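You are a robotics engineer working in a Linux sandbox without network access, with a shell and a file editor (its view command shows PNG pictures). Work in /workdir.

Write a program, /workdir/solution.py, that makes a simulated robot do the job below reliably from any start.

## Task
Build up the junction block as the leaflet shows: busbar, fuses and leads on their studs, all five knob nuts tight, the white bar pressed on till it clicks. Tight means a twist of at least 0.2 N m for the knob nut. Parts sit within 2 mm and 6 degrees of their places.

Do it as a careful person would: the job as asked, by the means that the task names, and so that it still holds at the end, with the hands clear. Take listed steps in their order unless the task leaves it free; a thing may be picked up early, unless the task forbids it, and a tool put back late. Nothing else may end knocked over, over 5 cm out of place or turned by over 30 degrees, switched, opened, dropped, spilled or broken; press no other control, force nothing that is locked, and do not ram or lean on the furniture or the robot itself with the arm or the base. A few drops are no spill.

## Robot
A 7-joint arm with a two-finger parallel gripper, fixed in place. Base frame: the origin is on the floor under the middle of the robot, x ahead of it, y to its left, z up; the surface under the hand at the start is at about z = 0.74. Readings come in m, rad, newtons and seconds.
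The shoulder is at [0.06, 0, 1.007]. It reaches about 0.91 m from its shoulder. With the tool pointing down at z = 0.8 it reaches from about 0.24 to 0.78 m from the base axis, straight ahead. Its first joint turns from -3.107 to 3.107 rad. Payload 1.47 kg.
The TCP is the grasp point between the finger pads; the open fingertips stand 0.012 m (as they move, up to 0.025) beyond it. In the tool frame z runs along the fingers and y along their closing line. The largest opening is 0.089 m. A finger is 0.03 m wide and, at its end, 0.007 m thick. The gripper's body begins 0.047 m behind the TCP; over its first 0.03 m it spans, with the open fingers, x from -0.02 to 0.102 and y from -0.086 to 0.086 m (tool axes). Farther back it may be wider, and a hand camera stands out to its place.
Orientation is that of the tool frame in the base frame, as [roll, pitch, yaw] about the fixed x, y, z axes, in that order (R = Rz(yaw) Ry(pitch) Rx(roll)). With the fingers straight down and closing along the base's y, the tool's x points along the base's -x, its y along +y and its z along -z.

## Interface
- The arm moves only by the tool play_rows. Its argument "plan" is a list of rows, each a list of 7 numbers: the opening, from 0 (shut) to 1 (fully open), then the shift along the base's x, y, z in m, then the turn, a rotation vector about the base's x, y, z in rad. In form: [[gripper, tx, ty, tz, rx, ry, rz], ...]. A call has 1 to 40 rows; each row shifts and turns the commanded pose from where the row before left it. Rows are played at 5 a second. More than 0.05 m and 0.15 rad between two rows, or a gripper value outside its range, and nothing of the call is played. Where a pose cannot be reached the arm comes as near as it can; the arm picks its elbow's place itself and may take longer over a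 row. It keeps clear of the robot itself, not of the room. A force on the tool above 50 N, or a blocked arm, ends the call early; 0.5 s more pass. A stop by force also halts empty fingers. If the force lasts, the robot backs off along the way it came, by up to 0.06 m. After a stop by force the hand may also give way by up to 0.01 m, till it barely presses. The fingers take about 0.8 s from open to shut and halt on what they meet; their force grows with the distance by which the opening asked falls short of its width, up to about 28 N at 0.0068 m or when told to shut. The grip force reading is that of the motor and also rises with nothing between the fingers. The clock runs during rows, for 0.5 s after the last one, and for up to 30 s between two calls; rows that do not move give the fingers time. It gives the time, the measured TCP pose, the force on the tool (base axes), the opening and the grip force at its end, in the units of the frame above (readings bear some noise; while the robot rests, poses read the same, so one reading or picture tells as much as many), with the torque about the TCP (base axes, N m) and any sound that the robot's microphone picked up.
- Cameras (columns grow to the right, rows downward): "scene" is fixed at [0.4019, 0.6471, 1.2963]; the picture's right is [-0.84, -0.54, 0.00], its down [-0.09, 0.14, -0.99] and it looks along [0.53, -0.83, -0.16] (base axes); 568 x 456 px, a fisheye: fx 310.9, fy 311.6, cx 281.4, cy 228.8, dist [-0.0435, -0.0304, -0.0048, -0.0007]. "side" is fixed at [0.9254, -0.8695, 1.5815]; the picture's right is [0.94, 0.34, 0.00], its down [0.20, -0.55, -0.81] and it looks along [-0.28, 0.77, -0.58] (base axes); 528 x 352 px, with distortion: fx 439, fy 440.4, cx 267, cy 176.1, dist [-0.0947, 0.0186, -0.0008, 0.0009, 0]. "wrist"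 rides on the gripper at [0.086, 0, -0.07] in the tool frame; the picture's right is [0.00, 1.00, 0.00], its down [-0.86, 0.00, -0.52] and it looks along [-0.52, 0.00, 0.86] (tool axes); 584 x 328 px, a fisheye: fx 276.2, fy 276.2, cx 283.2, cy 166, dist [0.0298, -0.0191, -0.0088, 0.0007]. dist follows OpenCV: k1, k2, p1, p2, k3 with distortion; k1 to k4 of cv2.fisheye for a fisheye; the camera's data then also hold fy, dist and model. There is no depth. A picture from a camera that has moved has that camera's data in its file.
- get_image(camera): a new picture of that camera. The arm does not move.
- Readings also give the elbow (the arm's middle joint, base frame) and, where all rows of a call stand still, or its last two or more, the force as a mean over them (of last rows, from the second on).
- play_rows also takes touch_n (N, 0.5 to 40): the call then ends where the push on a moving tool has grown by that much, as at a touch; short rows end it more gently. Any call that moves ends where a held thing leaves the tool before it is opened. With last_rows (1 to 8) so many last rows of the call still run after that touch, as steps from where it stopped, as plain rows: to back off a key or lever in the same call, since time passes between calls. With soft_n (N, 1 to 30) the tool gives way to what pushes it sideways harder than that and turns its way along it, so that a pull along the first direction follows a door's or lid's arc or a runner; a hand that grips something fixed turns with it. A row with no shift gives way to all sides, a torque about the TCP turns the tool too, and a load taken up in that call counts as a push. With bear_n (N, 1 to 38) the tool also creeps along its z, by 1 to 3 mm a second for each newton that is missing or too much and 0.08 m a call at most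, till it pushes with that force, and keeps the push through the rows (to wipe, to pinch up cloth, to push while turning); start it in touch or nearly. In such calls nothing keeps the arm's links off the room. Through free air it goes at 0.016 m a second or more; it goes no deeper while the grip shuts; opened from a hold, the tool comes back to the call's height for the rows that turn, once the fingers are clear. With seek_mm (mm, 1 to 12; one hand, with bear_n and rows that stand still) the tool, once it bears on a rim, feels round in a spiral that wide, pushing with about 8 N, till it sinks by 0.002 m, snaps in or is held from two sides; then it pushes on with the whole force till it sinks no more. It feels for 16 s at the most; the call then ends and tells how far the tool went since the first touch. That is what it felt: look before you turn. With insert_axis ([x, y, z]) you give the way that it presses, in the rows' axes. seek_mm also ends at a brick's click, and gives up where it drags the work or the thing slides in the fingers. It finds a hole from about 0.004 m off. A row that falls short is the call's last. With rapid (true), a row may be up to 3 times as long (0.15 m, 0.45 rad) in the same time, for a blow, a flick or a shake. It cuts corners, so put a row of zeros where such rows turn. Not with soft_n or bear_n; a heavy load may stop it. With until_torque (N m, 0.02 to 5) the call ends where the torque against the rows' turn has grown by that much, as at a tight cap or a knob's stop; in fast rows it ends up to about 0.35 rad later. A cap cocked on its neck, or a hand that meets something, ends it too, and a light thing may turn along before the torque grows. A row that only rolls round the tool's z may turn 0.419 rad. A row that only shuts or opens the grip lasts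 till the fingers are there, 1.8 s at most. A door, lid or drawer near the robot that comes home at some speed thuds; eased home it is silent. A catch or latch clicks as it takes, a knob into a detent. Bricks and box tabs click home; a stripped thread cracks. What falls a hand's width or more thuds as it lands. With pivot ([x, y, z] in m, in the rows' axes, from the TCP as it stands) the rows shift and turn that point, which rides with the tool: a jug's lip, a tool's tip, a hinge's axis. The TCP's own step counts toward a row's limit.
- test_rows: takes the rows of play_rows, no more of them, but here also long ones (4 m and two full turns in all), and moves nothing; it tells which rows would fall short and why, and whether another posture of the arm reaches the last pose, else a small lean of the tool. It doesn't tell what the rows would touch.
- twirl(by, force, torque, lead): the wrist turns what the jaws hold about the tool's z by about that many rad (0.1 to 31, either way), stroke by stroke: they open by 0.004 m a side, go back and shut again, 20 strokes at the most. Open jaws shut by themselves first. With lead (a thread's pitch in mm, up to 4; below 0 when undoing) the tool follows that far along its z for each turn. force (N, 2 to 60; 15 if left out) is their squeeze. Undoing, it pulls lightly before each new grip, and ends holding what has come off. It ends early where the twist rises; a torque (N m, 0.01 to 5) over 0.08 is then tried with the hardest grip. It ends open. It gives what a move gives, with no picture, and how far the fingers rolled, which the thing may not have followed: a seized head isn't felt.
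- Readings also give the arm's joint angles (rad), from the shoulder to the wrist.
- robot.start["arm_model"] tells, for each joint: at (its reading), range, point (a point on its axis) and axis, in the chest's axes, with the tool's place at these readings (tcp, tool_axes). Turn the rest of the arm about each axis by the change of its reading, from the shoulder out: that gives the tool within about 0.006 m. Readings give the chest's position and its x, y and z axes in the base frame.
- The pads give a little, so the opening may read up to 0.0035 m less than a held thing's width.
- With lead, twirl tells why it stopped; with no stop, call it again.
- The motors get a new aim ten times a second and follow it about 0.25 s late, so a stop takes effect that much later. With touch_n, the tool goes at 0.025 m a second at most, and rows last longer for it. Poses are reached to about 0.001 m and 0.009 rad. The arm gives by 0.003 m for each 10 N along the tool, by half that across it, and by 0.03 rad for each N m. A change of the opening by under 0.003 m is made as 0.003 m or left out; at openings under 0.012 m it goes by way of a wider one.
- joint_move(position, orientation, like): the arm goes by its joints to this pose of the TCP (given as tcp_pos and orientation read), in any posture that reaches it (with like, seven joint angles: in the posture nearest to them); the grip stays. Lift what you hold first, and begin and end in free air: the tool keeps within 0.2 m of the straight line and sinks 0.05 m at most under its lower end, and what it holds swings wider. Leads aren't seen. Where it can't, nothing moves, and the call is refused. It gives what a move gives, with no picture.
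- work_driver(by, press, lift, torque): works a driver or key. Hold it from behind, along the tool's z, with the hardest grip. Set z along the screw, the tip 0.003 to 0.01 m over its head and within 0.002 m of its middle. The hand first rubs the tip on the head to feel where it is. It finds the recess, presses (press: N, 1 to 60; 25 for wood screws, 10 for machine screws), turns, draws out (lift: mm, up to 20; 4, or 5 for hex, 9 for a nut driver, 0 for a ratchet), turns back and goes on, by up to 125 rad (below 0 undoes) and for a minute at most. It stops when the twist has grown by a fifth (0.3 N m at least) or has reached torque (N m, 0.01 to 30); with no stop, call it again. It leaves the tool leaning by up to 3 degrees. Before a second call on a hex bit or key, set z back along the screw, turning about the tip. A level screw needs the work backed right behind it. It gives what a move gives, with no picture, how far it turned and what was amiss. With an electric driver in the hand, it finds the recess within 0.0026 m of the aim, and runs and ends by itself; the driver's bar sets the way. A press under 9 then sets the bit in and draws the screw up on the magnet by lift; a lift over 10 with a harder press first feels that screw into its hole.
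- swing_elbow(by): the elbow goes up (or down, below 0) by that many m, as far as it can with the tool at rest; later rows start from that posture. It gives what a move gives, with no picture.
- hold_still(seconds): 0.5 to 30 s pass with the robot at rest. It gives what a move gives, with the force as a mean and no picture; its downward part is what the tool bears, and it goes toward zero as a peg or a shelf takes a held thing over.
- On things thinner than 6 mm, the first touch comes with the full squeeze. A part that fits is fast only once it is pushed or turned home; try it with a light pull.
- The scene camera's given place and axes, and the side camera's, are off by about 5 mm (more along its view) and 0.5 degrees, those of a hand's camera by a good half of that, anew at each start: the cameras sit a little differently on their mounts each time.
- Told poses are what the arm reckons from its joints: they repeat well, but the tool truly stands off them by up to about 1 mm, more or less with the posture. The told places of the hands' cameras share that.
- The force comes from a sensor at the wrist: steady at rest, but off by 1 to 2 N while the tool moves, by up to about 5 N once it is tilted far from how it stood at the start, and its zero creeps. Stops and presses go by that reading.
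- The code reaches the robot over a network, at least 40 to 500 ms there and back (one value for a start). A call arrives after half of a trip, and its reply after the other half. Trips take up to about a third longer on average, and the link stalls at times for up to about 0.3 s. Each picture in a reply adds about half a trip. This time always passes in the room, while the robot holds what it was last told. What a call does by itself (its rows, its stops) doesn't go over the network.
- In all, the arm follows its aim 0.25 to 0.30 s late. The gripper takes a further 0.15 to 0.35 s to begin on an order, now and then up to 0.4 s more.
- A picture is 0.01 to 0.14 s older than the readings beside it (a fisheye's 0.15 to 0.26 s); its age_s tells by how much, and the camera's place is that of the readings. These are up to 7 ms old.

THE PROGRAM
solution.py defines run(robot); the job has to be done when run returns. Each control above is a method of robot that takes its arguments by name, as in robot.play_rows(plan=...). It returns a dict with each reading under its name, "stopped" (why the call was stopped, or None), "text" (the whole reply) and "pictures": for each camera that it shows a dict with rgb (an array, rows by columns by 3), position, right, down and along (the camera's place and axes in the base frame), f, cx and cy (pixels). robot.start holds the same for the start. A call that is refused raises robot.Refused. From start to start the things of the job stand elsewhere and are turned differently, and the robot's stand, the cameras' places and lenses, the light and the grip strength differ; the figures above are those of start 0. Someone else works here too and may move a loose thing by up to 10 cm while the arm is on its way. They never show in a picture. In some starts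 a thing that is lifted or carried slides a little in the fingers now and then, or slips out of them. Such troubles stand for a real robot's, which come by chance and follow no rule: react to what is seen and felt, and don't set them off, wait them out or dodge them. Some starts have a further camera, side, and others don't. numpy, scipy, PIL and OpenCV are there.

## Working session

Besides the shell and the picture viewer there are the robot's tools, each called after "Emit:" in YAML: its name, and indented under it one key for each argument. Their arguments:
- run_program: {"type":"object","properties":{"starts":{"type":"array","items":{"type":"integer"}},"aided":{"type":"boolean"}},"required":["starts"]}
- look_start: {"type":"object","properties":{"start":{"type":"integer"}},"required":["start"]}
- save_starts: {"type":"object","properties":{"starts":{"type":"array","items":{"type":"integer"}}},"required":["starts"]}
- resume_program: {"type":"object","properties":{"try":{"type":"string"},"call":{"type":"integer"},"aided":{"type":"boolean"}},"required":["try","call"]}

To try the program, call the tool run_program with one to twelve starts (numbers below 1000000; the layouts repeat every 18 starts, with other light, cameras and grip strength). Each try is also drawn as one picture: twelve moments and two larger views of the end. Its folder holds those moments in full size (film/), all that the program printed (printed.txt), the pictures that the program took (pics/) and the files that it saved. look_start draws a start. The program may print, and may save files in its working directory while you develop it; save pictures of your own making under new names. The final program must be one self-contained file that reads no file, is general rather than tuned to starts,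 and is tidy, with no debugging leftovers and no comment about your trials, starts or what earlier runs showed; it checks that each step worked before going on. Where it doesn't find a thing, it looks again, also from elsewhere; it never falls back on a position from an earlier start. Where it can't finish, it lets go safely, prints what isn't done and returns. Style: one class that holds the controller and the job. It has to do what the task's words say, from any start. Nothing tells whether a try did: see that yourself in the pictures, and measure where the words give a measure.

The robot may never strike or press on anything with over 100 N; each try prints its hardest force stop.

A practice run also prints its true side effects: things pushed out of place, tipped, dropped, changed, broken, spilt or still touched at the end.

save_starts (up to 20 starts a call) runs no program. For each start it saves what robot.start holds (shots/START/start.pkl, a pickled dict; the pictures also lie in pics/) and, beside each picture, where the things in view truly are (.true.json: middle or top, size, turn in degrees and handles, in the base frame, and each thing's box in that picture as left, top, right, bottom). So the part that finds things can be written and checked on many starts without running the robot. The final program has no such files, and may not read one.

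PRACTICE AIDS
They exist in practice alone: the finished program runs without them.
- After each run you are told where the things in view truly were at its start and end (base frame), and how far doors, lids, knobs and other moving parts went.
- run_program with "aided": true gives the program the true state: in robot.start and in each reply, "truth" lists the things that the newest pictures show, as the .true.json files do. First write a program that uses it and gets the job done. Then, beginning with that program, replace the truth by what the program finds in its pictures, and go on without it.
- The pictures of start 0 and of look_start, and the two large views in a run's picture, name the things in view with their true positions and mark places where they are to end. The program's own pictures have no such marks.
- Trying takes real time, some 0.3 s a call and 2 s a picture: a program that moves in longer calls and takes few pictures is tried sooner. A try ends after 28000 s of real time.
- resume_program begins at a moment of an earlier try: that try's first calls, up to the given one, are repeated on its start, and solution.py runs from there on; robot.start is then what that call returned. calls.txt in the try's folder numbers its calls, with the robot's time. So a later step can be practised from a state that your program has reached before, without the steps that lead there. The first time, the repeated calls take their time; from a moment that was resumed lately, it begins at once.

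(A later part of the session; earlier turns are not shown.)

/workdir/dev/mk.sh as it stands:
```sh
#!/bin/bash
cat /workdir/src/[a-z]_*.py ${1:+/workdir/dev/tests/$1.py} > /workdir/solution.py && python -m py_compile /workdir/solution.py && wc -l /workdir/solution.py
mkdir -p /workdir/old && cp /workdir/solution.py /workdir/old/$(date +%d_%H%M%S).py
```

```bash
cd /workdir; cat src/b_vision.py; cat src/z_dev.py; ls dev/tests; cat dev/tests/common.txt; cat dev/tests/right2.py
```

```text
# --------------------------------------------------------------------------------------- vision


def project(view, points):
    """The pixels of points in a fisheye picture."""
    x, y, z = np.moveaxis(carried(inv(view.camera), points), -1, 0)
    across = np.hypot(x, y) + 1e-9
    angle = np.minimum(np.arctan2(across, z), 1.25)
    scale = angle * np.polyval([*view.dist[::-1], 1], angle * angle) / across
    return np.stack([x * scale, y * scale], -1) * view.focal + view.centre


def in_picture(view, pixels):
    size = np.array(view.image.shape[1::-1])
    return (((pixels > 2) & (pixels < size - 3)).all(-1)
            & (norm((pixels - view.centre) / view.focal, axis=-1) < 1.0))


def sampled(view, pixels):
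    return cv2.remap(view.image, pixels.astype(np.float32), None, cv2.INTER_CUBIC)


def material_odds(rgb):
    """For each pixel, how well it goes with each of the MATERIALS, from 0 to 1."""
    def features(colours):
        r, g, b = np.moveaxis(np.log(np.maximum(colours, 0, dtype=np.float32) + 10), -1, 0)
        return np.stack([r - g, b - g, (r + g + b) * 0.15], -1)

    seen, known = features(rgb), features(np.array(SAMPLES, np.float32))
    nearness = (2 * seen @ known.T - (known * known).sum(1)) / 0.012
    odds = np.exp(nearness - nearness.max(-1, keepdims=True))
    odds = odds @ SAMPLE_USE / odds.sum(-1, keepdims=True)
    return np.dstack([odds, np.ones_like(odds[..., 0])])


def grid(centre, half, step):
    """A level square of cells, on which pictures and models are compared."""
    count = 2 * int(half / step) + 1
    return Record(corner=np.array(centre[:2]) - count // 2 * step, z=centre[2], step=step,
                  count=count)


def paint(area, eye, things, ground=-1):
    """The material that the things show in each cell of the area, as seen from the eye."""
    canvas = np.full((area.count, area.count), ground, np.int16)
    solids = [(carried(thing.pose, solid.corners), solid)
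              for thing in things for solid in thing.shape.solids if solid.material]
    ceiling = eye[2] - 10
    for corners, solid in sorted(solids, key=lambda entry: entry[0][:, 2].max()):
        below = corners[:, 2] < ceiling
        if not below.all():
            a, b = np.moveaxis(corners[solid.edges[np.ptp(1 * below[solid.edges], 1) > 0]], 1, 0)
            corners = np.vstack([corners[below],
                                 a + (b - a) * (ceiling - a[:, 2:]) / (b - a)[:, 2:]])
        if below.any():
            flat = eye[:2] + (corners - eye)[:, :2] * (area.z - eye[2]) / (corners - eye)[:, 2:]
            cells = ((flat - area.corner) / area.step * 16).round().astype(np.int32)
            cv2.fillConvexPoly(canvas, cv2.convexHull(cells), MATERIALS.index(solid.material),
                               shift=4)
    return canvas


def evidence(view, area, known):
    """How much better each material explains each cell than the known things do, how well it
    goes with the cell at all, and how sharply the cell is seen."""
    x, y = np.meshgrid(*(area.corner[:, None] + np.arange(area.count) * area.step))
    points, eye = np.dstack([x, y, np.full_like(x, area.z)]), view.camera[:3, 3]
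    pixels = project(view, points)
    odds = material_odds(sampled(view, pixels))
    expected = paint(area, eye, known, MATERIALS.index('any'))
    gain = odds - np.take_along_axis(odds, expected[..., None], 2)
    seen = in_picture(view, pixels) & (paint(area, eye, [view.fingers]) < 0)
    sharpness = seen * (eye[2] - area.z) / norm(points - eye, axis=2) ** 3
    return gain, odds, sharpness.astype(np.float32)


def mosaic(views, area, known):
    """The gain and the odds of several views, merged, by the material's name."""
    total, weight = np.zeros((2, area.count, area.count, len(MATERIALS)), np.float32), 0
    for view in views:
        gain, odds, sharpness = evidence(view, area, known)
        total, weight = total + np.stack([gain, odds]) * sharpness[..., None], weight + sharpness
    return [dict(zip(MATERIALS, np.moveaxis(layers, 2, 0) / np.maximum(weight, 1e-12)))
            for layers in total]


def blobs(area, mask, width):
    """The outlines of the patches of a mask that are at least so wide, the largest first."""
    kernel = cv2.getStructuringElement(cv2.MORPH_ELLIPSE, (int(width / area.step) | 1,) * 2)
    mask = cv2.morphologyEx(mask.astype(np.uint8), cv2.MORPH_CLOSE, np.ones((3, 3)))
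    mask = cv2.morphologyEx(mask, cv2.MORPH_OPEN, kernel)
    found = cv2.findContours(mask, cv2.RETR_EXTERNAL, cv2.CHAIN_APPROX_NONE)[0]
    return [(outline[:, 0] * area.step + area.corner).astype(np.float32)
            for outline in sorted(found, key=cv2.contourArea, reverse=True)]


def match(shape, poses, span, step, views, known):
    """Slides the shape, in each of the poses, up to span over the table, and returns the place that
    explains the views best: its pose, its score, the part of its silhouette that is news and the
    part that has the right colour."""
    slack = int(span / step)
    centre = np.mean([carried(pose, shape.middle) for pose in poses], 0)
    inner = grid(centre, 1.4 * shape.radius + 15, step)
    outer = grid(centre, (inner.count // 2 + slack + 0.5) * step, step)
    layers = []
    for view in views:
        if in_picture(view, project(view, carried(poses[0], shape.corners))).any():
            gain, odds, sharpness = evidence(view, outer, known)
            weight = (sharpness > 0) * sharpness.max()
            layers.append((view.camera[:3, 3], gain * weight[..., None], odds, weight))
    results = []
    for pose in poses if layers else []:
        scores, stamps = np.zeros((2 * slack + 1,) * 2), []
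        for eye, gain, _, _ in layers:
            stamps.append(paint(inner, eye, [Record(shape=shape, pose=pose)]))
            for material in np.unique(stamps[-1])[1:]:
                stamp = np.uint8(stamps[-1] == material)
                x, y, w, h = cv2.boundingRect(stamp)
                scores += cv2.matchTemplate(
                    gain[y:y + h + 2 * slack, x:x + w + 2 * slack, material].astype(np.float32),
                    np.float32(stamp[y:y + h, x:x + w]), cv2.TM_CCORR)
        row, column = np.unravel_index(scores.argmax(), scores.shape)
        size, right = 1e-12, 0
        for (_, _, odds, weight), stamp in zip(layers, stamps):
            y, x = np.nonzero(stamp >= 0)
            size += weight[y + row, x + column].sum()
            right += weight[y + row, x + column] @ odds[y + row, x + column, stamp[y, x]]
        results.append(Record(pose=shift((column - slack) * step, (row - slack) * step) @ pose,
                              score=scores.max() * step ** 2, news=scores.max() / size,
                              right=right / size))
    return sorted(results, key=lambda result: -result.score)


def hidden(points, eye, things):
    """Which points the things hide from the eye."""
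    def crossing(solid):
        start, slope = local @ solid.planes[:, :3].T + solid.planes[:, 3], ray @ solid.planes[:, :3].T
        reach = -start / np.where(abs(slope) < 1e-9, 1e-9, slope)
        return (np.where(slope < 0, reach, 0).max(1).clip(0),
                np.where(slope >= 0, reach, length[:, None]).min(1))

    result, length = np.zeros(len(points), bool), norm(eye - points, axis=1)
    for thing in things:
        local = carried(inv(thing.pose), points)
        ray = (carried(inv(thing.pose), eye) - local) / length[:, None]
        along = ((thing.shape.middle - local) * ray).sum(1).clip(0)
        if norm(local + ray * along[:, None] - thing.shape.middle, axis=1).min() > thing.shape.radius:
            continue
        holes = [crossing(solid) for solid in thing.shape.solids if not solid.material]
        for enter, leave in (crossing(solid) for solid in thing.shape.solids if solid.material):
            blocked = leave - enter > 0.2
            for opens, closes in holes:
                blocked &= (opens - enter > 0.2) | (leave - closes > 0.2)
            result |= blocked
    return result


def visible_marks(view, thing, known):
    """The points on the thing's edges that show in the view, and the edges' directions."""
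    marks, eye = thing.shape.marks, view.camera[:3, 3]
    first, second = (marks[:, 6:14].reshape(-1, 2, 4) @ (inv(thing.pose) @ [*eye, 1]) > 0).T
    marks = marks[(first != second) | (marks[:, 14] > 0) & (first | (marks[:, 15] > 0))]
    marks = marks[in_picture(view, project(view, carried(thing.pose, marks[:, :3])))]
    if len(marks):
        marks = marks[~hidden(carried(thing.pose, marks[:, :3]), eye, [thing, view.fingers, *known])]
    return marks[:, :6]


def edge_offsets(view, pixels, normals, search):
    """How far along the normals the picture's edges lie from the pixels, and how clear they are."""
    steps = np.arange(-search - 1, search + 1.01, 0.5)
    lines = pixels[:, None] + steps[:, None] * normals[:, None]
    sideways = normals[:, None, ::-1] * [-1, 1]
    profile = np.mean([sampled(view, lines + side * sideways) for side in (-1, 0, 1)], 0).clip(0)
    slope, light_slope = (norm(p[:, 2:] - p[:, :-2], axis=2) for p in (profile, profile ** 2.2))
    peaks = (slope[:, 1:-1] >= slope[:, :-2]) & (slope[:, 1:-1] > slope[:, 2:])
    merit = peaks * slope[:, 1:-1] * np.exp(-0.7 * (steps[2:-2] / search) ** 2)
    row, best = np.arange(len(pixels)), merit.argmax(1) + 1
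    strength = slope[row, best] * (merit.max(1) > 0)
    # Blur acts on light, not on pixel values, so the edge lies where the light changes fastest.
    for _ in range(2):
        best += light_slope[row[:, None], best[:, None] + [-1, 0, 1]].argmax(1) - 1
        best = best.clip(1, slope.shape[1] - 2)
    before, at, after = (light_slope[row, best + k] for k in (-1, 0, 1))
    fraction = 0.25 * (before - after) / np.minimum(before - 2 * at + after, -1e-6)
    return steps[best + 1] + fraction.clip(-0.3, 0.3), np.minimum(strength / 15, 1) * (strength > 4)


def fit_edges(shape, pose, views, known, freedom, axes=None, mount_freedom=(1e-6,) * 6,
              searches=(4, 3, 2, 1.5)):
    """Moves the shape till its edges lie on those in the views. The freedoms tell how far it may
    be off along and about the axes, and how far the camera may be off on its mount. Returns the
    pose, the correction of the mount and the part of the edges that was found."""
    axes = shift(*carried(pose, shape.middle)) if axes is None else axes
    stiffness = 1 / np.r_[freedom, mount_freedom] ** 2
    sights = [(view, visible_marks(view, Record(shape=shape, pose=pose), known)) for view in views]
    sights = [(view, marks) for view, marks in sights if len(marks)]
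    state, fit = np.zeros(12), Record(pose=pose, mount=np.eye(4), support=0.0)
    for search in searches if sights else []:
        rows = []
        for view, marks in sights:
            view = Record(**{**vars(view), 'camera': view.camera @ fit.mount})
            points = carried(fit.pose, marks[:, :3])
            pixels = project(view, points)
            motion = np.dstack([project(view, points + 0.1 * axis) - pixels for axis in np.eye(3)]) * 10
            normals = np.einsum('nij,nj->ni', motion, marks[:, 3:] @ fit.pose[:3, :3].T)[:, ::-1] * [-1, 1]
            normals /= norm(normals, axis=1, keepdims=True) + 1e-12
            pull = np.einsum('ni,nij->nj', normals, motion)
            levers = [sign * part @ frame[:3, :3] for frame, sign in ((axes, 1), (view.camera, -1))
                      for part in (pull, np.cross(points - frame[:3, 3], pull))]
            rows.append(np.column_stack([*levers, *edge_offsets(view, pixels, normals, search)]))
        rows = np.vstack(rows)
        lever, offsets, clarity, change = rows[:, :12], rows[:, 12], rows[:, 13], np.zeros(12)
        for _ in range(6):
            weight = clarity / (1 + ((offsets - lever @ change) / (0.3 * search)) ** 2) ** 2
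            change = np.linalg.solve(lever.T @ (lever * weight[:, None]) + np.diag(stiffness),
                                     lever.T @ (weight * offsets) - stiffness * state)
        state += change
        fit = Record(pose=axes @ shift(*state[:3]) @ turn(*state[3:6]) @ inv(axes) @ pose,
                     mount=shift(*state[6:9]) @ turn(*state[9:]),
                     support=np.mean(clarity * (abs(offsets - lever @ change) < 0.7)))
    return fit


def make_view(picture, tool, opening, balance, mount):
    """A picture with its camera, and the fingers that stand in its way."""
    camera = np.eye(4)
    camera[:3] = np.c_[picture['right'], picture['down'], picture['along'],
                       1000 * np.array(picture['position'])]
    solids = [box(corners[:, 0], side * corners[:, 1], corners[:, 2], 'any')
              for corners in finger_boxes(opening + 1) for side in (1, -1)]
    fingers = Record(pose=tool, shape=Record(solids=solids, middle=np.zeros(3), radius=150))
    return Record(image=cv2.GaussianBlur(np.float32(picture['rgb']), (0, 0), 0.5) * balance,
                  camera=camera @ mount, fingers=fingers, dist=picture['dist'],
                  focal=np.array([picture['f'], picture['fy']]),
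                  centre=np.array([picture['cx'], picture['cy']]))


def colour_balance(views):
    """The gains for red, green and blue that make the mat look like MAT."""
    pixels = np.vstack([view.image[::4, ::4].reshape(-1, 3) for view in views])
    red, green, blue = pixels.T
    greenish = (green > 1.15 * red) & (green > 0.95 * blue) & (green > 35)
    return np.float32(MAT / np.median(pixels[greenish], 0))




# ---- development only
import pickle, time, traceback, sys, zlib
np.set_printoptions(precision=2, suppress=True, linewidth=200)
LOG = []
TRACE = []
OUT = [None]


def say(*a):
    OUT[0].write(' '.join(str(x) for x in a) + '\n'); OUT[0].flush()


def p6(T):
    return f'[{T[0,3]:.1f} {T[1,3]:.1f} {T[2,3]:.1f} | {np.degrees(rotation_vector(T)).round(1)}]'


def true_error(name, pose, frame=np.eye(4)):
    truth = next((e[2]['truth'] for e in LOG[::-1] if e[0] == 'get_image' and e[2].get('truth')), [])
    words = name.replace('bar', 'clamp').replace('busclamp', 'busbar').split()
    c = carried(pose, SHAPES[name].middle)
    cand = [t for t in truth if all(w in t['name'] for w in words) and 'board' not in t['name']]
    if not cand: return ''
    t = min(cand, key=lambda t: norm(1000 * np.array(t['centre']) - c))
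    return f'TRUE {((1000 * np.array(t["centre"]) - c) @ frame[:3, :3]).round(1)} tilt {t.get("tilt")}'


def trace(tag, *a):
    J = a[-1]; r = J.reply; head = f'#{len(LOG)} t={r["t"]:.0f} {tag}'
    F = f'F={np.round(r.get("mean force", r["ft_force"]), 1)} Tz={r["ft_torque"][2]:.2f} w={J.width:.1f}'
    if tag == 'identify':
        b = a[1]
        say(head, a[0], 'none' if b is None else f'at {carried(b.pose, SHAPES[a[0]].middle).round(1)} yaw {np.degrees(bearing(b.pose[:,0])):.0f} tilt {np.degrees(tilt(b.pose)):.1f} list {np.degrees(list_angle(b.pose)):.0f} sup {b.support:.2f} right {b.fill.right:.2f} news {b.fill.news:.2f}',
            [(int(np.degrees(tilt(f.pose))), round(float(f.merit), 2)) for f in sorted(a[2], key=lambda f: -f.merit)][:3], '' if b is None else true_error(a[0], b.pose))
        if b is not None: TRACE.append((len(LOG), tag, a[0], b.pose))
    elif tag in ('inspect', 'reference'):
        part = a[0]; pads = J.tool @ shift(z=TIP - 5); fits = [f for f in a[1:3] if hasattr(f, 'support')]
        d = [p6(inv(pads) @ f.pose @ inv(J.tool @ part.grip) @ pads) + f' {f.support:.2f}' for f in fits]
        say(head, *d, f'px {a[3]:.1f}' if tag == 'inspect' else '', f'w={J.width:.1f}', true_error(part.name, J.tool @ part.grip, J.tool))
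        TRACE.append((len(LOG), tag, part.name, fits[-1].pose)); TRACE.append((len(LOG), tag + '0', part.name, J.tool @ part.grip))
    elif tag == 'hover':
        part, fit, fill, g = a[:4]
        say(head, (carried(fit.pose, part.shape.middle) - middle(part)).round(2), f'sup {fit.support:.2f} right {fill[0].right if fill else -1:.2f} cost {g.cost:.1f} state {arm_state(g.tool)} q7 {r["joint angles"][6]}')
        TRACE.append((len(LOG), tag, part.name, fit.pose))
    elif tag in ('gripped', 'down'):
        say(head, f'short {a[1]:.1f}', F, arm_state(J.aim) if tag == 'down' else '')
    elif tag == 'thread':
        part, short, block, target = a[:4]
        say(head, f'short {short:.1f} block {(block.pose - J.block.pose)[:2, 3]} sup {block.support:.2f} off {((J.tool @ part.grip) - target)[:3, 3]}', F)
    elif tag == 'seated':
        part, fit, fill, error = a[:4]
        say(head, part.name, p6(error), f'sup {fit.support:.2f} right {fill[0].right if fill else -1:.2f}'); TRACE.append((len(LOG), tag, part.name, fit.pose))
    elif tag in ('stroke', 'twirl', 'press'):
        extra = [l for l in r['text'].split('\n') if l.startswith(('heard', 'fingers', 'strokes'))]
        say(head, *[round(float(x), 1) if isinstance(x, float) else x for x in a[:-2]], (J.tool - a[-2])[:3, 3], F, (r['stopped'] or '')[:70], extra)
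    else:
        say(head, *[round(float(x), 1) if isinstance(x, float) else x for x in a[:-1]], F)


class Recorder:
    def __init__(s, robot):
        s.robot = robot; s.start = dict(robot.start); s.Refused = robot.Refused
        if 'tcp_pos' not in s.start: s.start.update({k: v for k, v in robot.hold_still(seconds=0.5).items() if k != 'pictures'})
        if 'wrist' not in (s.start.get('pictures') or {}): s.start['pictures'] = robot.get_image(camera='wrist')['pictures']

    def __getattr__(s, name):
        def call(**k):
            r = getattr(s.robot, name)(**k)
            LOG.append((name, k, r))
            if name != 'test_rows' and name != 'get_image':
                odd = [l for l in r['text'].split('\n') if l.startswith('heard')]
                if odd or (r['stopped'] and 'as much as was asked' not in r['stopped']):
                    say(f'#{len(LOG)} t={r["t"]:.0f} !!', name, (r['stopped'] or '')[:160], odd, r['tcp_pos'], r['grip_width'])
            elif name == 'test_rows' and 'would fall short' in r:
                say(f'#{len(LOG)} test_rows', str(r['would fall short'])[:200])
            return r
        return call


def run(robot):
    import builtins
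    OUT[0] = open('trace.txt', 'w')
    globals()['print'] = lambda *a: (say(f'#{len(LOG)} PRINT', *a), builtins.print(*a))
    t = time.process_time()
    job = JunctionBlockJob(Recorder(robot))
    try:
        script(job) if 'script' in globals() else job.run()
    except Exception:
        say(traceback.format_exc()); builtins.print(traceback.format_exc()[-600:])
    finally:
        say('cpu', time.process_time() - t, 'table', job.table_z, 'mount', p6(job.mount), 'block', job.block and p6(job.block.pose))
        pickle.dump(dict(start=job.robot.start, log=LOG, trace=TRACE, mount=job.mount, balance=job.balance, things=[(t.name, t.pose, t.done) for t in job.things], table=job.table_z, state={k: getattr(job, k) for k in ('things', 'table', 'block', 'mount', 'balance', 'table_z')}), open('log.pkl', 'wb'))
common.txt
cur.py
env.py
right.py
right2.py
tip.py


def restore(J, run):
    S = pickle.load(open(f'/workdir/runs/{run}/log.pkl', 'rb'))['state']
    J.table, J.mount, J.balance, J.table_z = S['table'], S['mount'], S['balance'], S['table_z']
    for t in S['things']:
        a = J.add(t.name, leaflet_model('any') if t.name == 'leaflet' else SHAPES.get(t.name, t.shape), t.pose); a.done = t.done
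        if t.name == 'block': J.block = a
    J.opening = J.width


def upset(J, part, hold, lean):
    """Practice only: lays a part on its side."""
    way = Record(hold=hold, heading=bearing(part.pose[:, 0]), pitch=0, aside=0, along=0, skew=0)
    keep = globals()['ways_to_grip']
    globals()['ways_to_grip'] = lambda p: [[way, Record(**{**vars(way), 'heading': way.heading + pi})]]
    try: J.pick(part)
    finally: globals()['ways_to_grip'] = keep
    cloud = J.cloud()
    for x, y, heading in J.free_patches(part, 0):
        for s in (1, -1):
            pose = resting(part.shape, hand(heading) @ part.grip @ turn(x=s * lean), x, y, J.table_z)
            tool = pose @ inv(part.grip)
            if in_reach(tool) and arm_state(tool)[5] > -0.6 and J.clearance(tool, J.width + 10, cloud, part) > 18 and J.travel(shift(z=55) @ tool, tool):
                say('upset', J.lower(tool, 6, 3)); J.release(); return




def peek(J, name, tag):
    J.look()
    t = [t for t in LOG[-1][2]['truth'] if all(w in t['name'] for w in name.split())]
    say('   peek', len(LOG), tag, [(x['centre'], x['yaw'], x['tilt'], x['foot_top_z']) for x in t])


def script(J):
    restore(J, '018_start6')
    part = J.next_part('yellow lead')
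    J.locate(part); J.pick(part); peek(J, part.name, 'lifted')
    for tool in J.set_down_poses(part):
        if J.travel(shift(z=40) @ tool, tool): break
    peek(J, part.name, 'leaning'); say('believed list', list_angle(J.tool @ part.grip), carried(J.tool @ part.grip, part.shape.middle))
    J.lower(tool, 6, 3); peek(J, part.name, 'down')
    J.play([shift(z=4) @ J.aim], still=2); peek(J, part.name, 'raised')
    J.set_opening(J.width + 8); peek(J, part.name, 'opened')
    out = -J.aim[:3, 2] * (1, 1, 0); out /= norm(out)
    for k in range(4):
        J.play([shift(*4 * out) @ J.aim], still=1); peek(J, part.name, 'back')
    J.rise(40)
```

```bash
cd /workdir; dev/mk.sh
```

```text
1518 /workdir/solution.py
```

Emit:
run_program:
  starts: [36,39,41,40,42,44,45,48]
  aided: true

```text
start 36: the program ran to its end; ended at 1140 s after 601 calls; force stops 0; side effects: none; picture: runs/024_start36/film.png
truly, at the start (base frame, m): copper busbar middle [0.788, 0.08, 0.759], turned -38.0 degrees; yellow strip fuse middle [0.711, -0.123, 0.747], turned -3.0 degrees; blue strip fuse middle [0.608, -0.059, 0.747], turned -90.0 degrees; red battery lead middle [0.604, 0.411, 0.746], turned -133.0 degrees; yellow battery lead middle [0.508, 0.087, 0.746], turned 47.0 degrees; blue battery lead middle [0.371, 0.291, 0.746], turned 33.0 degrees; knob nut middle [0.539, 0.136, 0.754], turned 129.0 degrees; knob nut middle [0.808, -0.169, 0.754], turned 135.0 degrees; knob nut middle [0.802, 0.203, 0.754], turned 24.0 degrees; knob nut middle [0.643, 0.011, 0.754], turned -21.0 degrees; knob nut middle [0.669, 0.129, 0.754], turned 2.0 degrees; white clamp bar middle [0.464, 0.458, 0.747], turned -61.0 degrees; green strip fuse middle [0.693,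 -0.056, 0.747], turned -45.0 degrees
truly, at the end (base frame, m): copper busbar middle [0.634, 0.28, 0.781], turned -45.0 degrees; yellow strip fuse middle [0.576, 0.3, 0.787], turned -45.0 degrees; blue strip fuse middle [0.654, 0.223, 0.787], turned -45.0 degrees; red battery lead middle [0.571, 0.218, 0.789], turned -45.0 degrees; yellow battery lead middle [0.514, 0.239, 0.791], turned -45.0 degrees; blue battery lead middle [0.591, 0.16, 0.791], turned -45.0 degrees; knob nut middle [0.594, 0.319, 0.798], turned -41.0 degrees; knob nut middle [0.636, 0.205, 0.801], turned 13.0 degrees; knob nut middle [0.633, 0.28, 0.8], turned 152.0 degrees; knob nut middle [0.672, 0.241, 0.798], turned -140.0 degrees; knob nut middle [0.558, 0.283, 0.801], turned 15.0 degrees; white clamp bar middle [0.537, 0.184, 0.806], turned 135.0 degrees; nut board middle [0.771, 0.059, 0.749], turned -38.0 degrees; green strip fuse middle [0.693, -0.056, 0.747], turned -45.0 degrees; leaflet middle [0.796, 0.451, 0.873], turned -50.0 degrees
The junction block is built up.

start 39: the program ran to its end; ended at 1251 s after 559 calls; force stops 0; side effects: none; picture: runs/024_start39/film.png
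truly, at the start (base frame, m): copper busbar middle [0.345, -0.664, 0.759], turned -162.0 degrees; yellow strip fuse middle [0.322, -0.462, 0.747], turned 144.0 degrees; blue strip fuse middle [0.377, -0.402, 0.747], turned -166.0 degrees; red battery lead middle [0.566, -0.173, 0.746], turned -89.0 degrees; yellow battery lead middle [0.704, -0.25, 0.746], turned -47.0 degrees; blue battery lead middle [0.716, -0.074, 0.746], turned -55.0 degrees; knob nut middle [0.428, -0.261, 0.754], turned -175.0 degrees; knob nut middle [0.4, -0.343, 0.754], turned -133.0 degrees; knob nut middle [0.13, -0.577, 0.754], turned 25.0 degrees; knob nut middle [0.408, -0.482, 0.754], turned 106.0 degrees; knob nut middle [0.658, -0.5, 0.754], turned 56.0 degrees; white clamp bar middle [0.778, -0.351, 0.747], turned -127.0 degrees; green strip fuse middle [0.262, -0.516, 0.747], turned -135.0 degrees
truly, at the end (base frame, m): copper busbar middle [0.597, -0.456, 0.781], turned 45.0 degrees; yellow strip fuse middle [0.619, -0.4, 0.787], turned -135.0 degrees; blue strip fuse middle [0.541, -0.478, 0.787], turned -135.0 degrees; red battery lead middle [0.536, -0.394, 0.789], turned -135.0 degrees; yellow battery lead middle [0.556, -0.337, 0.791], turned -135.0 degrees; blue battery lead middle [0.478, -0.414, 0.791], turned -135.0 degrees; knob nut middle [0.601, -0.381, 0.801], turned 8.0 degrees; knob nut middle [0.598, -0.456, 0.8], turned 148.0 degrees; knob nut middle [0.523, -0.459, 0.801], turned 172.0 degrees; knob nut middle [0.637, -0.417, 0.798], turned -94.0 degrees; knob nut middle [0.559, -0.495, 0.798], turned -92.0 degrees; white clamp bar middle [0.502, -0.361, 0.806], turned 45.0 degrees; green strip fuse middle [0.262, -0.516, 0.747], turned -135.0 degrees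; nut board middle [0.337, -0.639, 0.749], turned -162.0 degrees; leaflet middle [0.812, -0.562, 0.873], turned -129.0 degrees
The junction block is built up.

start 41: the program ran to its end; ended at 1212 s after 633 calls; force stops 0; side effects: none; picture: runs/024_start41/film.png
truly, at the start (base frame, m): copper busbar middle [0.723, -0.162, 0.759], turned -71.0 degrees; yellow strip fuse middle [0.591, -0.25, 0.747], turned 176.0 degrees; blue strip fuse middle [0.487, -0.041, 0.747], turned -145.0 degrees; red battery lead middle [0.664, 0.405, 0.746], turned -97.0 degrees; yellow battery lead middle [0.525, 0.272, 0.746], turned 127.0 degrees; blue battery lead middle [0.559, 0.594, 0.746], turned 71.0 degrees; knob nut middle [0.712, 0.002, 0.754], turned 75.0 degrees; knob nut middle [0.587, -0.182, 0.753], turned 110.0 degrees; knob nut middle [0.717, -0.03, 0.754], turned 173.0 degrees; knob nut middle [0.489, 0.175, 0.754], turned -5.0 degrees; knob nut middle [0.595, -0.321, 0.754], turned 12.0 degrees; white clamp bar middle [0.728, 0.545, 0.747], turned 52.0 degrees; green strip fuse middle [0.55, -0.13, 0.747], turned -90.0 degrees
truly, at the end (base frame, m): copper busbar middle [0.745, 0.15, 0.781], turned -90.0 degrees; yellow strip fuse middle [0.72, 0.205, 0.787], turned 90.0 degrees; blue strip fuse middle [0.72, 0.095, 0.787], turned -90.0 degrees; red battery lead middle [0.656, 0.149, 0.789], turned -90.0 degrees; yellow battery lead middle [0.632, 0.205, 0.791], turned -90.0 degrees; blue battery lead middle [0.632, 0.095, 0.791], turned -90.0 degrees; knob nut middle [0.695, 0.205, 0.801], turned -127.0 degrees; knob nut middle [0.745, 0.095, 0.798], turned 36.0 degrees; knob nut middle [0.745, 0.205, 0.798], turned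 -131.0 degrees; knob nut middle [0.745, 0.15, 0.8], turned 115.0 degrees; knob nut middle [0.695, 0.095, 0.801], turned 143.0 degrees; white clamp bar middle [0.61, 0.15, 0.806], turned 90.0 degrees; green strip fuse middle [0.55, -0.13, 0.747], turned -90.0 degrees; leaflet middle [0.953, 0.155, 0.873], turned -101.0 degrees; nut board middle [0.698, -0.171, 0.749], turned -71.0 degrees
The junction block is built up.

start 40: the program ran to its end; ended at 1289 s after 607 calls; force stops 0; side effects: none; picture: runs/024_start40/film.png
truly, at the start (base frame, m): copper busbar middle [0.367, -0.551, 0.759], turned -135.0 degrees; yellow strip fuse middle [0.236, -0.355, 0.747], turned 112.0 degrees; blue strip fuse middle [0.319, -0.28, 0.747], turned 53.0 degrees; red battery lead middle [0.608, -0.158, 0.746], turned -129.0 degrees; yellow battery lead middle [0.718, -0.119, 0.746], turned 66.0 degrees; blue battery lead middle [0.765, 0.022, 0.746], turned -111.0 degrees; knob nut middle [0.65, -0.467, 0.754], turned -134.0 degrees; knob nut middle [0.547, -0.503, 0.754], turned -158.0 degrees; knob nut middle [0.274, -0.67, 0.754], turned -169.0 degrees; knob nut middle [0.318, -0.372, 0.754], turned -141.0 degrees; knob nut middle [0.48, -0.519, 0.754], turned -79.0 degrees; white clamp bar middle [0.815, -0.258, 0.747], turned -130.0 degrees; green strip fuse middle [0.262, -0.445, 0.747], turned -135.0 degrees; nut board middle [0.348, -0.532, 0.749], turned -135.0 degrees
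truly, at the end (base frame, m): copper busbar middle [0.598, -0.386, 0.781], turned -135.0 degrees; yellow strip fuse middle [0.619, -0.329, 0.787], turned 45.0 degrees; blue strip fuse middle [0.541, -0.407, 0.787], turned 45.0 degrees; red battery lead middle [0.535, -0.323, 0.789], turned -135.0 degrees; yellow battery lead middle [0.557, -0.266, 0.791], turned -135.0 degrees; blue battery lead middle [0.479, -0.345, 0.791], turned -135.0 degrees; knob nut middle [0.65, -0.467, 0.754], turned -134.0 degrees; knob nut middle [0.637, -0.347, 0.798], turned 84.0 degrees; knob nut middle [0.601, -0.311, 0.801], turned -18.0 degrees; knob nut middle [0.559, -0.425, 0.798], turned 0.0 degrees; knob nut middle [0.598, -0.386, 0.8], turned -29.0 degrees; white clamp bar middle [0.815, -0.258, 0.747], turned -130.0 degrees; leaflet middle [0.73, -0.561, 0.873], turned -141.0 degrees; nut board middle [0.348, -0.532, 0.749], turned -135.0 degrees
nut: a move ended early (stopped in row 5: the held thing left the tool; the commanded pose is now the measured one)
nut: it cannot be gripped where it lies
nut: it cannot be gripped where it lies
nut: it cannot be gripped where it lies
nut: it cannot be gripped where it lies
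nut: it cannot be gripped where it lies
nut: it cannot be gripped where it lies
nut: it cannot be gripped where it lies
nut: it cannot be gripped where it lies
nut: it cannot be gripped where it lies
nut: it cannot be gripped where it lies
nut: it cannot be gripped where it lies
nut: it cannot be gripped where it lies
nut: it cannot be gripped where it lies
nut: it cannot be gripped where it lies
nut: it cannot be gripped where it lies
nut: it cannot be gripped where it lies
nut: it cannot be gripped where it lies
nut: it cannot be gripped where it lies
nut: it cannot be gripped where it lies
Stopped: nut: it cannot be gripped where it lies. Not done: nut, bar

start 42: the program ran to its end; ended at 1050 s after 522 calls; force stops 0; side effects: none; picture: runs/024_start42/film.png
truly, at the start (base frame, m): copper busbar middle [0.546, -0.252, 0.759], turned -96.0 degrees; yellow strip fuse middle [0.354, -0.177, 0.747], turned 79.0 degrees; blue strip fuse middle [0.461, -0.51, 0.747], turned 42.0 degrees; red battery lead middle [0.498, 0.44, 0.746], turned 98.0 degrees; yellow battery lead middle [0.406, 0.155, 0.746], turned 154.0 degrees; blue battery lead middle [0.463, 0.335, 0.746], turned 84.0 degrees; knob nut middle [0.629, -0.16, 0.754], turned -132.0 degrees; knob nut middle [0.653, -0.064, 0.754], turned 130.0 degrees; knob nut middle [0.306, -0.362, 0.754], turned -172.0 degrees; knob nut middle [0.653, -0.26, 0.754], turned 81.0 degrees; knob nut middle [0.368, -0.088, 0.754], turned -73.0 degrees; white clamp bar middle [0.654, 0.169, 0.747], turned 85.0 degrees; green strip fuse middle [0.4, -0.28, 0.747], turned -90.0 degrees; nut board middle [0.52, -0.249, 0.749], turned -96.0 degrees
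truly, at the end (base frame, m): copper busbar middle [0.595, 0.0, 0.781], turned 90.0 degrees; yellow strip fuse middle [0.57, 0.055, 0.787], turned 90.0 degrees; blue strip fuse middle [0.571, -0.055, 0.787], turned 90.0 degrees; red battery lead middle [0.507, 0.0, 0.789], turned -90.0 degrees; yellow battery lead middle [0.482, 0.054, 0.791], turned -90.0 degrees; blue battery lead middle [0.482, -0.055, 0.791], turned -90.0 degrees; knob nut middle [0.595, 0.0, 0.8], turned 12.0 degrees; knob nut middle [0.595, 0.055, 0.798], turned 54.0 degrees; knob nut middle [0.545, -0.055, 0.801], turned -3.0 degrees; knob nut middle [0.545, 0.055, 0.801], turned -151.0 degrees; knob nut middle [0.595, -0.055, 0.798], turned 55.0 degrees; white clamp bar middle [0.46, 0.0, 0.806], turned -90.0 degrees; nut board middle [0.52, -0.249, 0.749], turned -96.0 degrees; green strip fuse middle [0.4, -0.28, 0.747], turned -90.0 degrees; leaflet middle [0.804, -0.018, 0.873], turned -85.0 degrees
The junction block is built up.

start 44: the program ran to its end; ended at 1903 s after 1183 calls; force stops 0; side effects: none; picture: runs/024_start44/film.png
truly, at the start (base frame, m): copper busbar middle [0.405, -0.444, 0.759], turned -141.0 degrees; yellow strip fuse middle [0.261, -0.586, 0.747], turned -35.0 degrees; blue strip fuse middle [0.497, -0.522, 0.747], turned 146.0 degrees; red battery lead middle [0.78, 0.139, 0.746], turned 74.0 degrees; yellow battery lead middle [0.616, 0.027, 0.746], turned -174.0 degrees; blue battery lead middle [0.727, -0.083, 0.746], turned 65.0 degrees; knob nut middle [0.682, -0.185, 0.762], turned -106.0 degrees; knob nut middle [0.229, -0.422, 0.754], turned 165.0 degrees; knob nut middle [0.506, -0.09, 0.754], turned 93.0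 degrees; knob nut middle [0.473, -0.346, 0.757], turned 12.0 degrees; knob nut middle [0.695, -0.343, 0.754], turned -119.0 degrees; white clamp bar middle [0.785, -0.219, 0.747], turned -117.0 degrees
truly, at the end (base frame, m): copper busbar middle [0.633, -0.279, 0.781], turned -135.0 degrees; yellow strip fuse middle [0.654, -0.222, 0.787], turned 45.0 degrees; blue strip fuse middle [0.576, -0.301, 0.787], turned -135.0 degrees; red battery lead middle [0.571, -0.216, 0.789], turned -135.0 degrees; yellow battery lead middle [0.592, -0.16, 0.791], turned -135.0 degrees; blue battery lead middle [0.514, -0.238, 0.791], turned -135.0 degrees; knob nut middle [0.594, -0.318, 0.798], turned 77.0 degrees; knob nut middle [0.636, -0.205, 0.801], turned -87.0 degrees; knob nut middle [0.672, -0.241, 0.798], turned 104.0 degrees; knob nut middle [0.558, -0.282, 0.801], turned 117.0 degrees; knob nut middle [0.633, -0.279, 0.8], turned -62.0 degrees; white clamp bar middle [0.537, -0.184, 0.806], turned 45.0 degrees; nut board middle [0.388, -0.423, 0.749], turned -141.0 degrees; green strip fuse middle [0.297, -0.339, 0.747], turned -135.0 degrees; leaflet middle [0.77, -0.464, 0.873], turned -138.0 degrees
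nut: it was not found
nut: it was not found
nut: it was not found
nut: it was not found
nut: it was not found
nut: the jaws did not close on it
The junction block is built up.

start 45: the program ran to its end; ended at 1015 s after 496 calls; force stops 0; side effects: none; picture: runs/024_start45/film.png
truly, at the start (base frame, m): copper busbar middle [0.359, -0.475, 0.759], turned -125.0 degrees; yellow strip fuse middle [0.42, -0.126, 0.747], turned -32.0 degrees; blue strip fuse middle [0.451, -0.532, 0.747], turned 92.0 degrees; red battery lead middle [0.675, -0.058, 0.746], turned -166.0 degrees; yellow battery lead middle [0.485, -0.139, 0.746], turned -52.0 degrees; blue battery lead middle [0.771, 0.076, 0.746], turned 14.0 degrees; knob nut middle [0.23, -0.416, 0.754], turned 98.0 degrees; knob nut middle [0.511, -0.442, 0.754], turned 136.0 degrees; knob nut middle [0.149, -0.376, 0.754], turned -86.0 degrees; knob nut middle [0.386, -0.27, 0.754], turned 94.0 degrees; knob nut middle [0.562, -0.422, 0.754], turned 150.0 degrees; white clamp bar middle [0.754, -0.153, 0.747], turned -140.0 degrees
truly, at the end (base frame, m): copper busbar middle [0.598, -0.315, 0.781], turned -135.0 degrees; yellow strip fuse middle [0.619, -0.258, 0.787], turned 45.0 degrees; blue strip fuse middle [0.541, -0.336, 0.787], turned 45.0 degrees; red battery lead middle [0.535, -0.252, 0.789], turned -135.0 degrees; yellow battery lead middle [0.556, -0.196, 0.791], turned -135.0 degrees; blue battery lead middle [0.478, -0.273, 0.791], turned -135.0 degrees; knob nut middle [0.601, -0.24, 0.801], turned -84.0 degrees; knob nut middle [0.598, -0.315, 0.8], turned -76.0 degrees; knob nut middle [0.523, -0.318, 0.801], turned -177.0 degrees; knob nut middle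 [0.559, -0.354, 0.798], turned -46.0 degrees; knob nut middle [0.637, -0.276, 0.798], turned -3.0 degrees; white clamp bar middle [0.502, -0.219, 0.806], turned -135.0 degrees; green strip fuse middle [0.262, -0.375, 0.747], turned -135.0 degrees; nut board middle [0.338, -0.46, 0.749], turned -125.0 degrees; leaflet middle [0.745, -0.476, 0.873], turned -128.0 degrees
The junction block is built up.

start 48: the program ran to its end; ended at 1235 s after 545 calls; force stops 0; side effects: none; picture: runs/024_start48/film.png
truly, at the start (base frame, m): copper busbar middle [0.294, -0.52, 0.759], turned -134.0 degrees; yellow strip fuse middle [0.08, -0.636, 0.747], turned -96.0 degrees; blue strip fuse middle [0.265, -0.262, 0.747], turned -149.0 degrees; red battery lead middle [0.718, -0.102, 0.746], turned -103.0 degrees; yellow battery lead middle [0.402, -0.185, 0.746], turned -91.0 degrees; blue battery lead middle [0.632, -0.368, 0.746], turned -22.0 degrees; knob nut middle [0.262, -0.363, 0.754], turned -163.0 degrees; knob nut middle [0.471, -0.538, 0.754], turned -144.0 degrees; knob nut middle [0.325, -0.618, 0.754], turned -48.0 degrees; knob nut middle [0.429, -0.508, 0.754], turned 97.0 degrees; knob nut middle [0.211, -0.674, 0.754], turned -14.0 degrees; white clamp bar middle [0.698, -0.227, 0.747], turned -38.0 degrees; green strip fuse middle [0.191, -0.445, 0.747], turned -135.0 degrees; nut board middle [0.275, -0.502, 0.749], turned -134.0 degrees
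truly, at the end (base frame, m): copper busbar middle [0.527, -0.385, 0.781], turned -135.0 degrees; yellow strip fuse middle [0.548, -0.328, 0.787], turned 45.0 degrees; blue strip fuse middle [0.47, -0.406, 0.787], turned -135.0 degrees; red battery lead middle [0.464, -0.322, 0.789], turned -135.0 degrees; yellow battery lead middle [0.486, -0.266, 0.791], turned -135.0 degrees; blue battery lead middle [0.408, -0.344, 0.791], turned -135.0 degrees; knob nut middle [0.488, -0.424, 0.798], turned -2.0 degrees; knob nut middle [0.527, -0.386, 0.8], turned -112.0 degrees; knob nut middle [0.53, -0.311, 0.801], turned 81.0 degrees; knob nut middle [0.566, -0.347, 0.798], turned -19.0 degrees; knob nut middle [0.452, -0.389, 0.801], turned 149.0 degrees; white clamp bar middle [0.431, -0.29, 0.806], turned 45.0 degrees; nut board middle [0.275, -0.502, 0.749], turned -134.0 degrees; green strip fuse middle [0.191, -0.445, 0.747], turned -135.0 degrees; leaflet middle [0.737, -0.521, 0.873], turned -143.0 degrees
nut: the jaws did not close on it
The junction block is built up.
```

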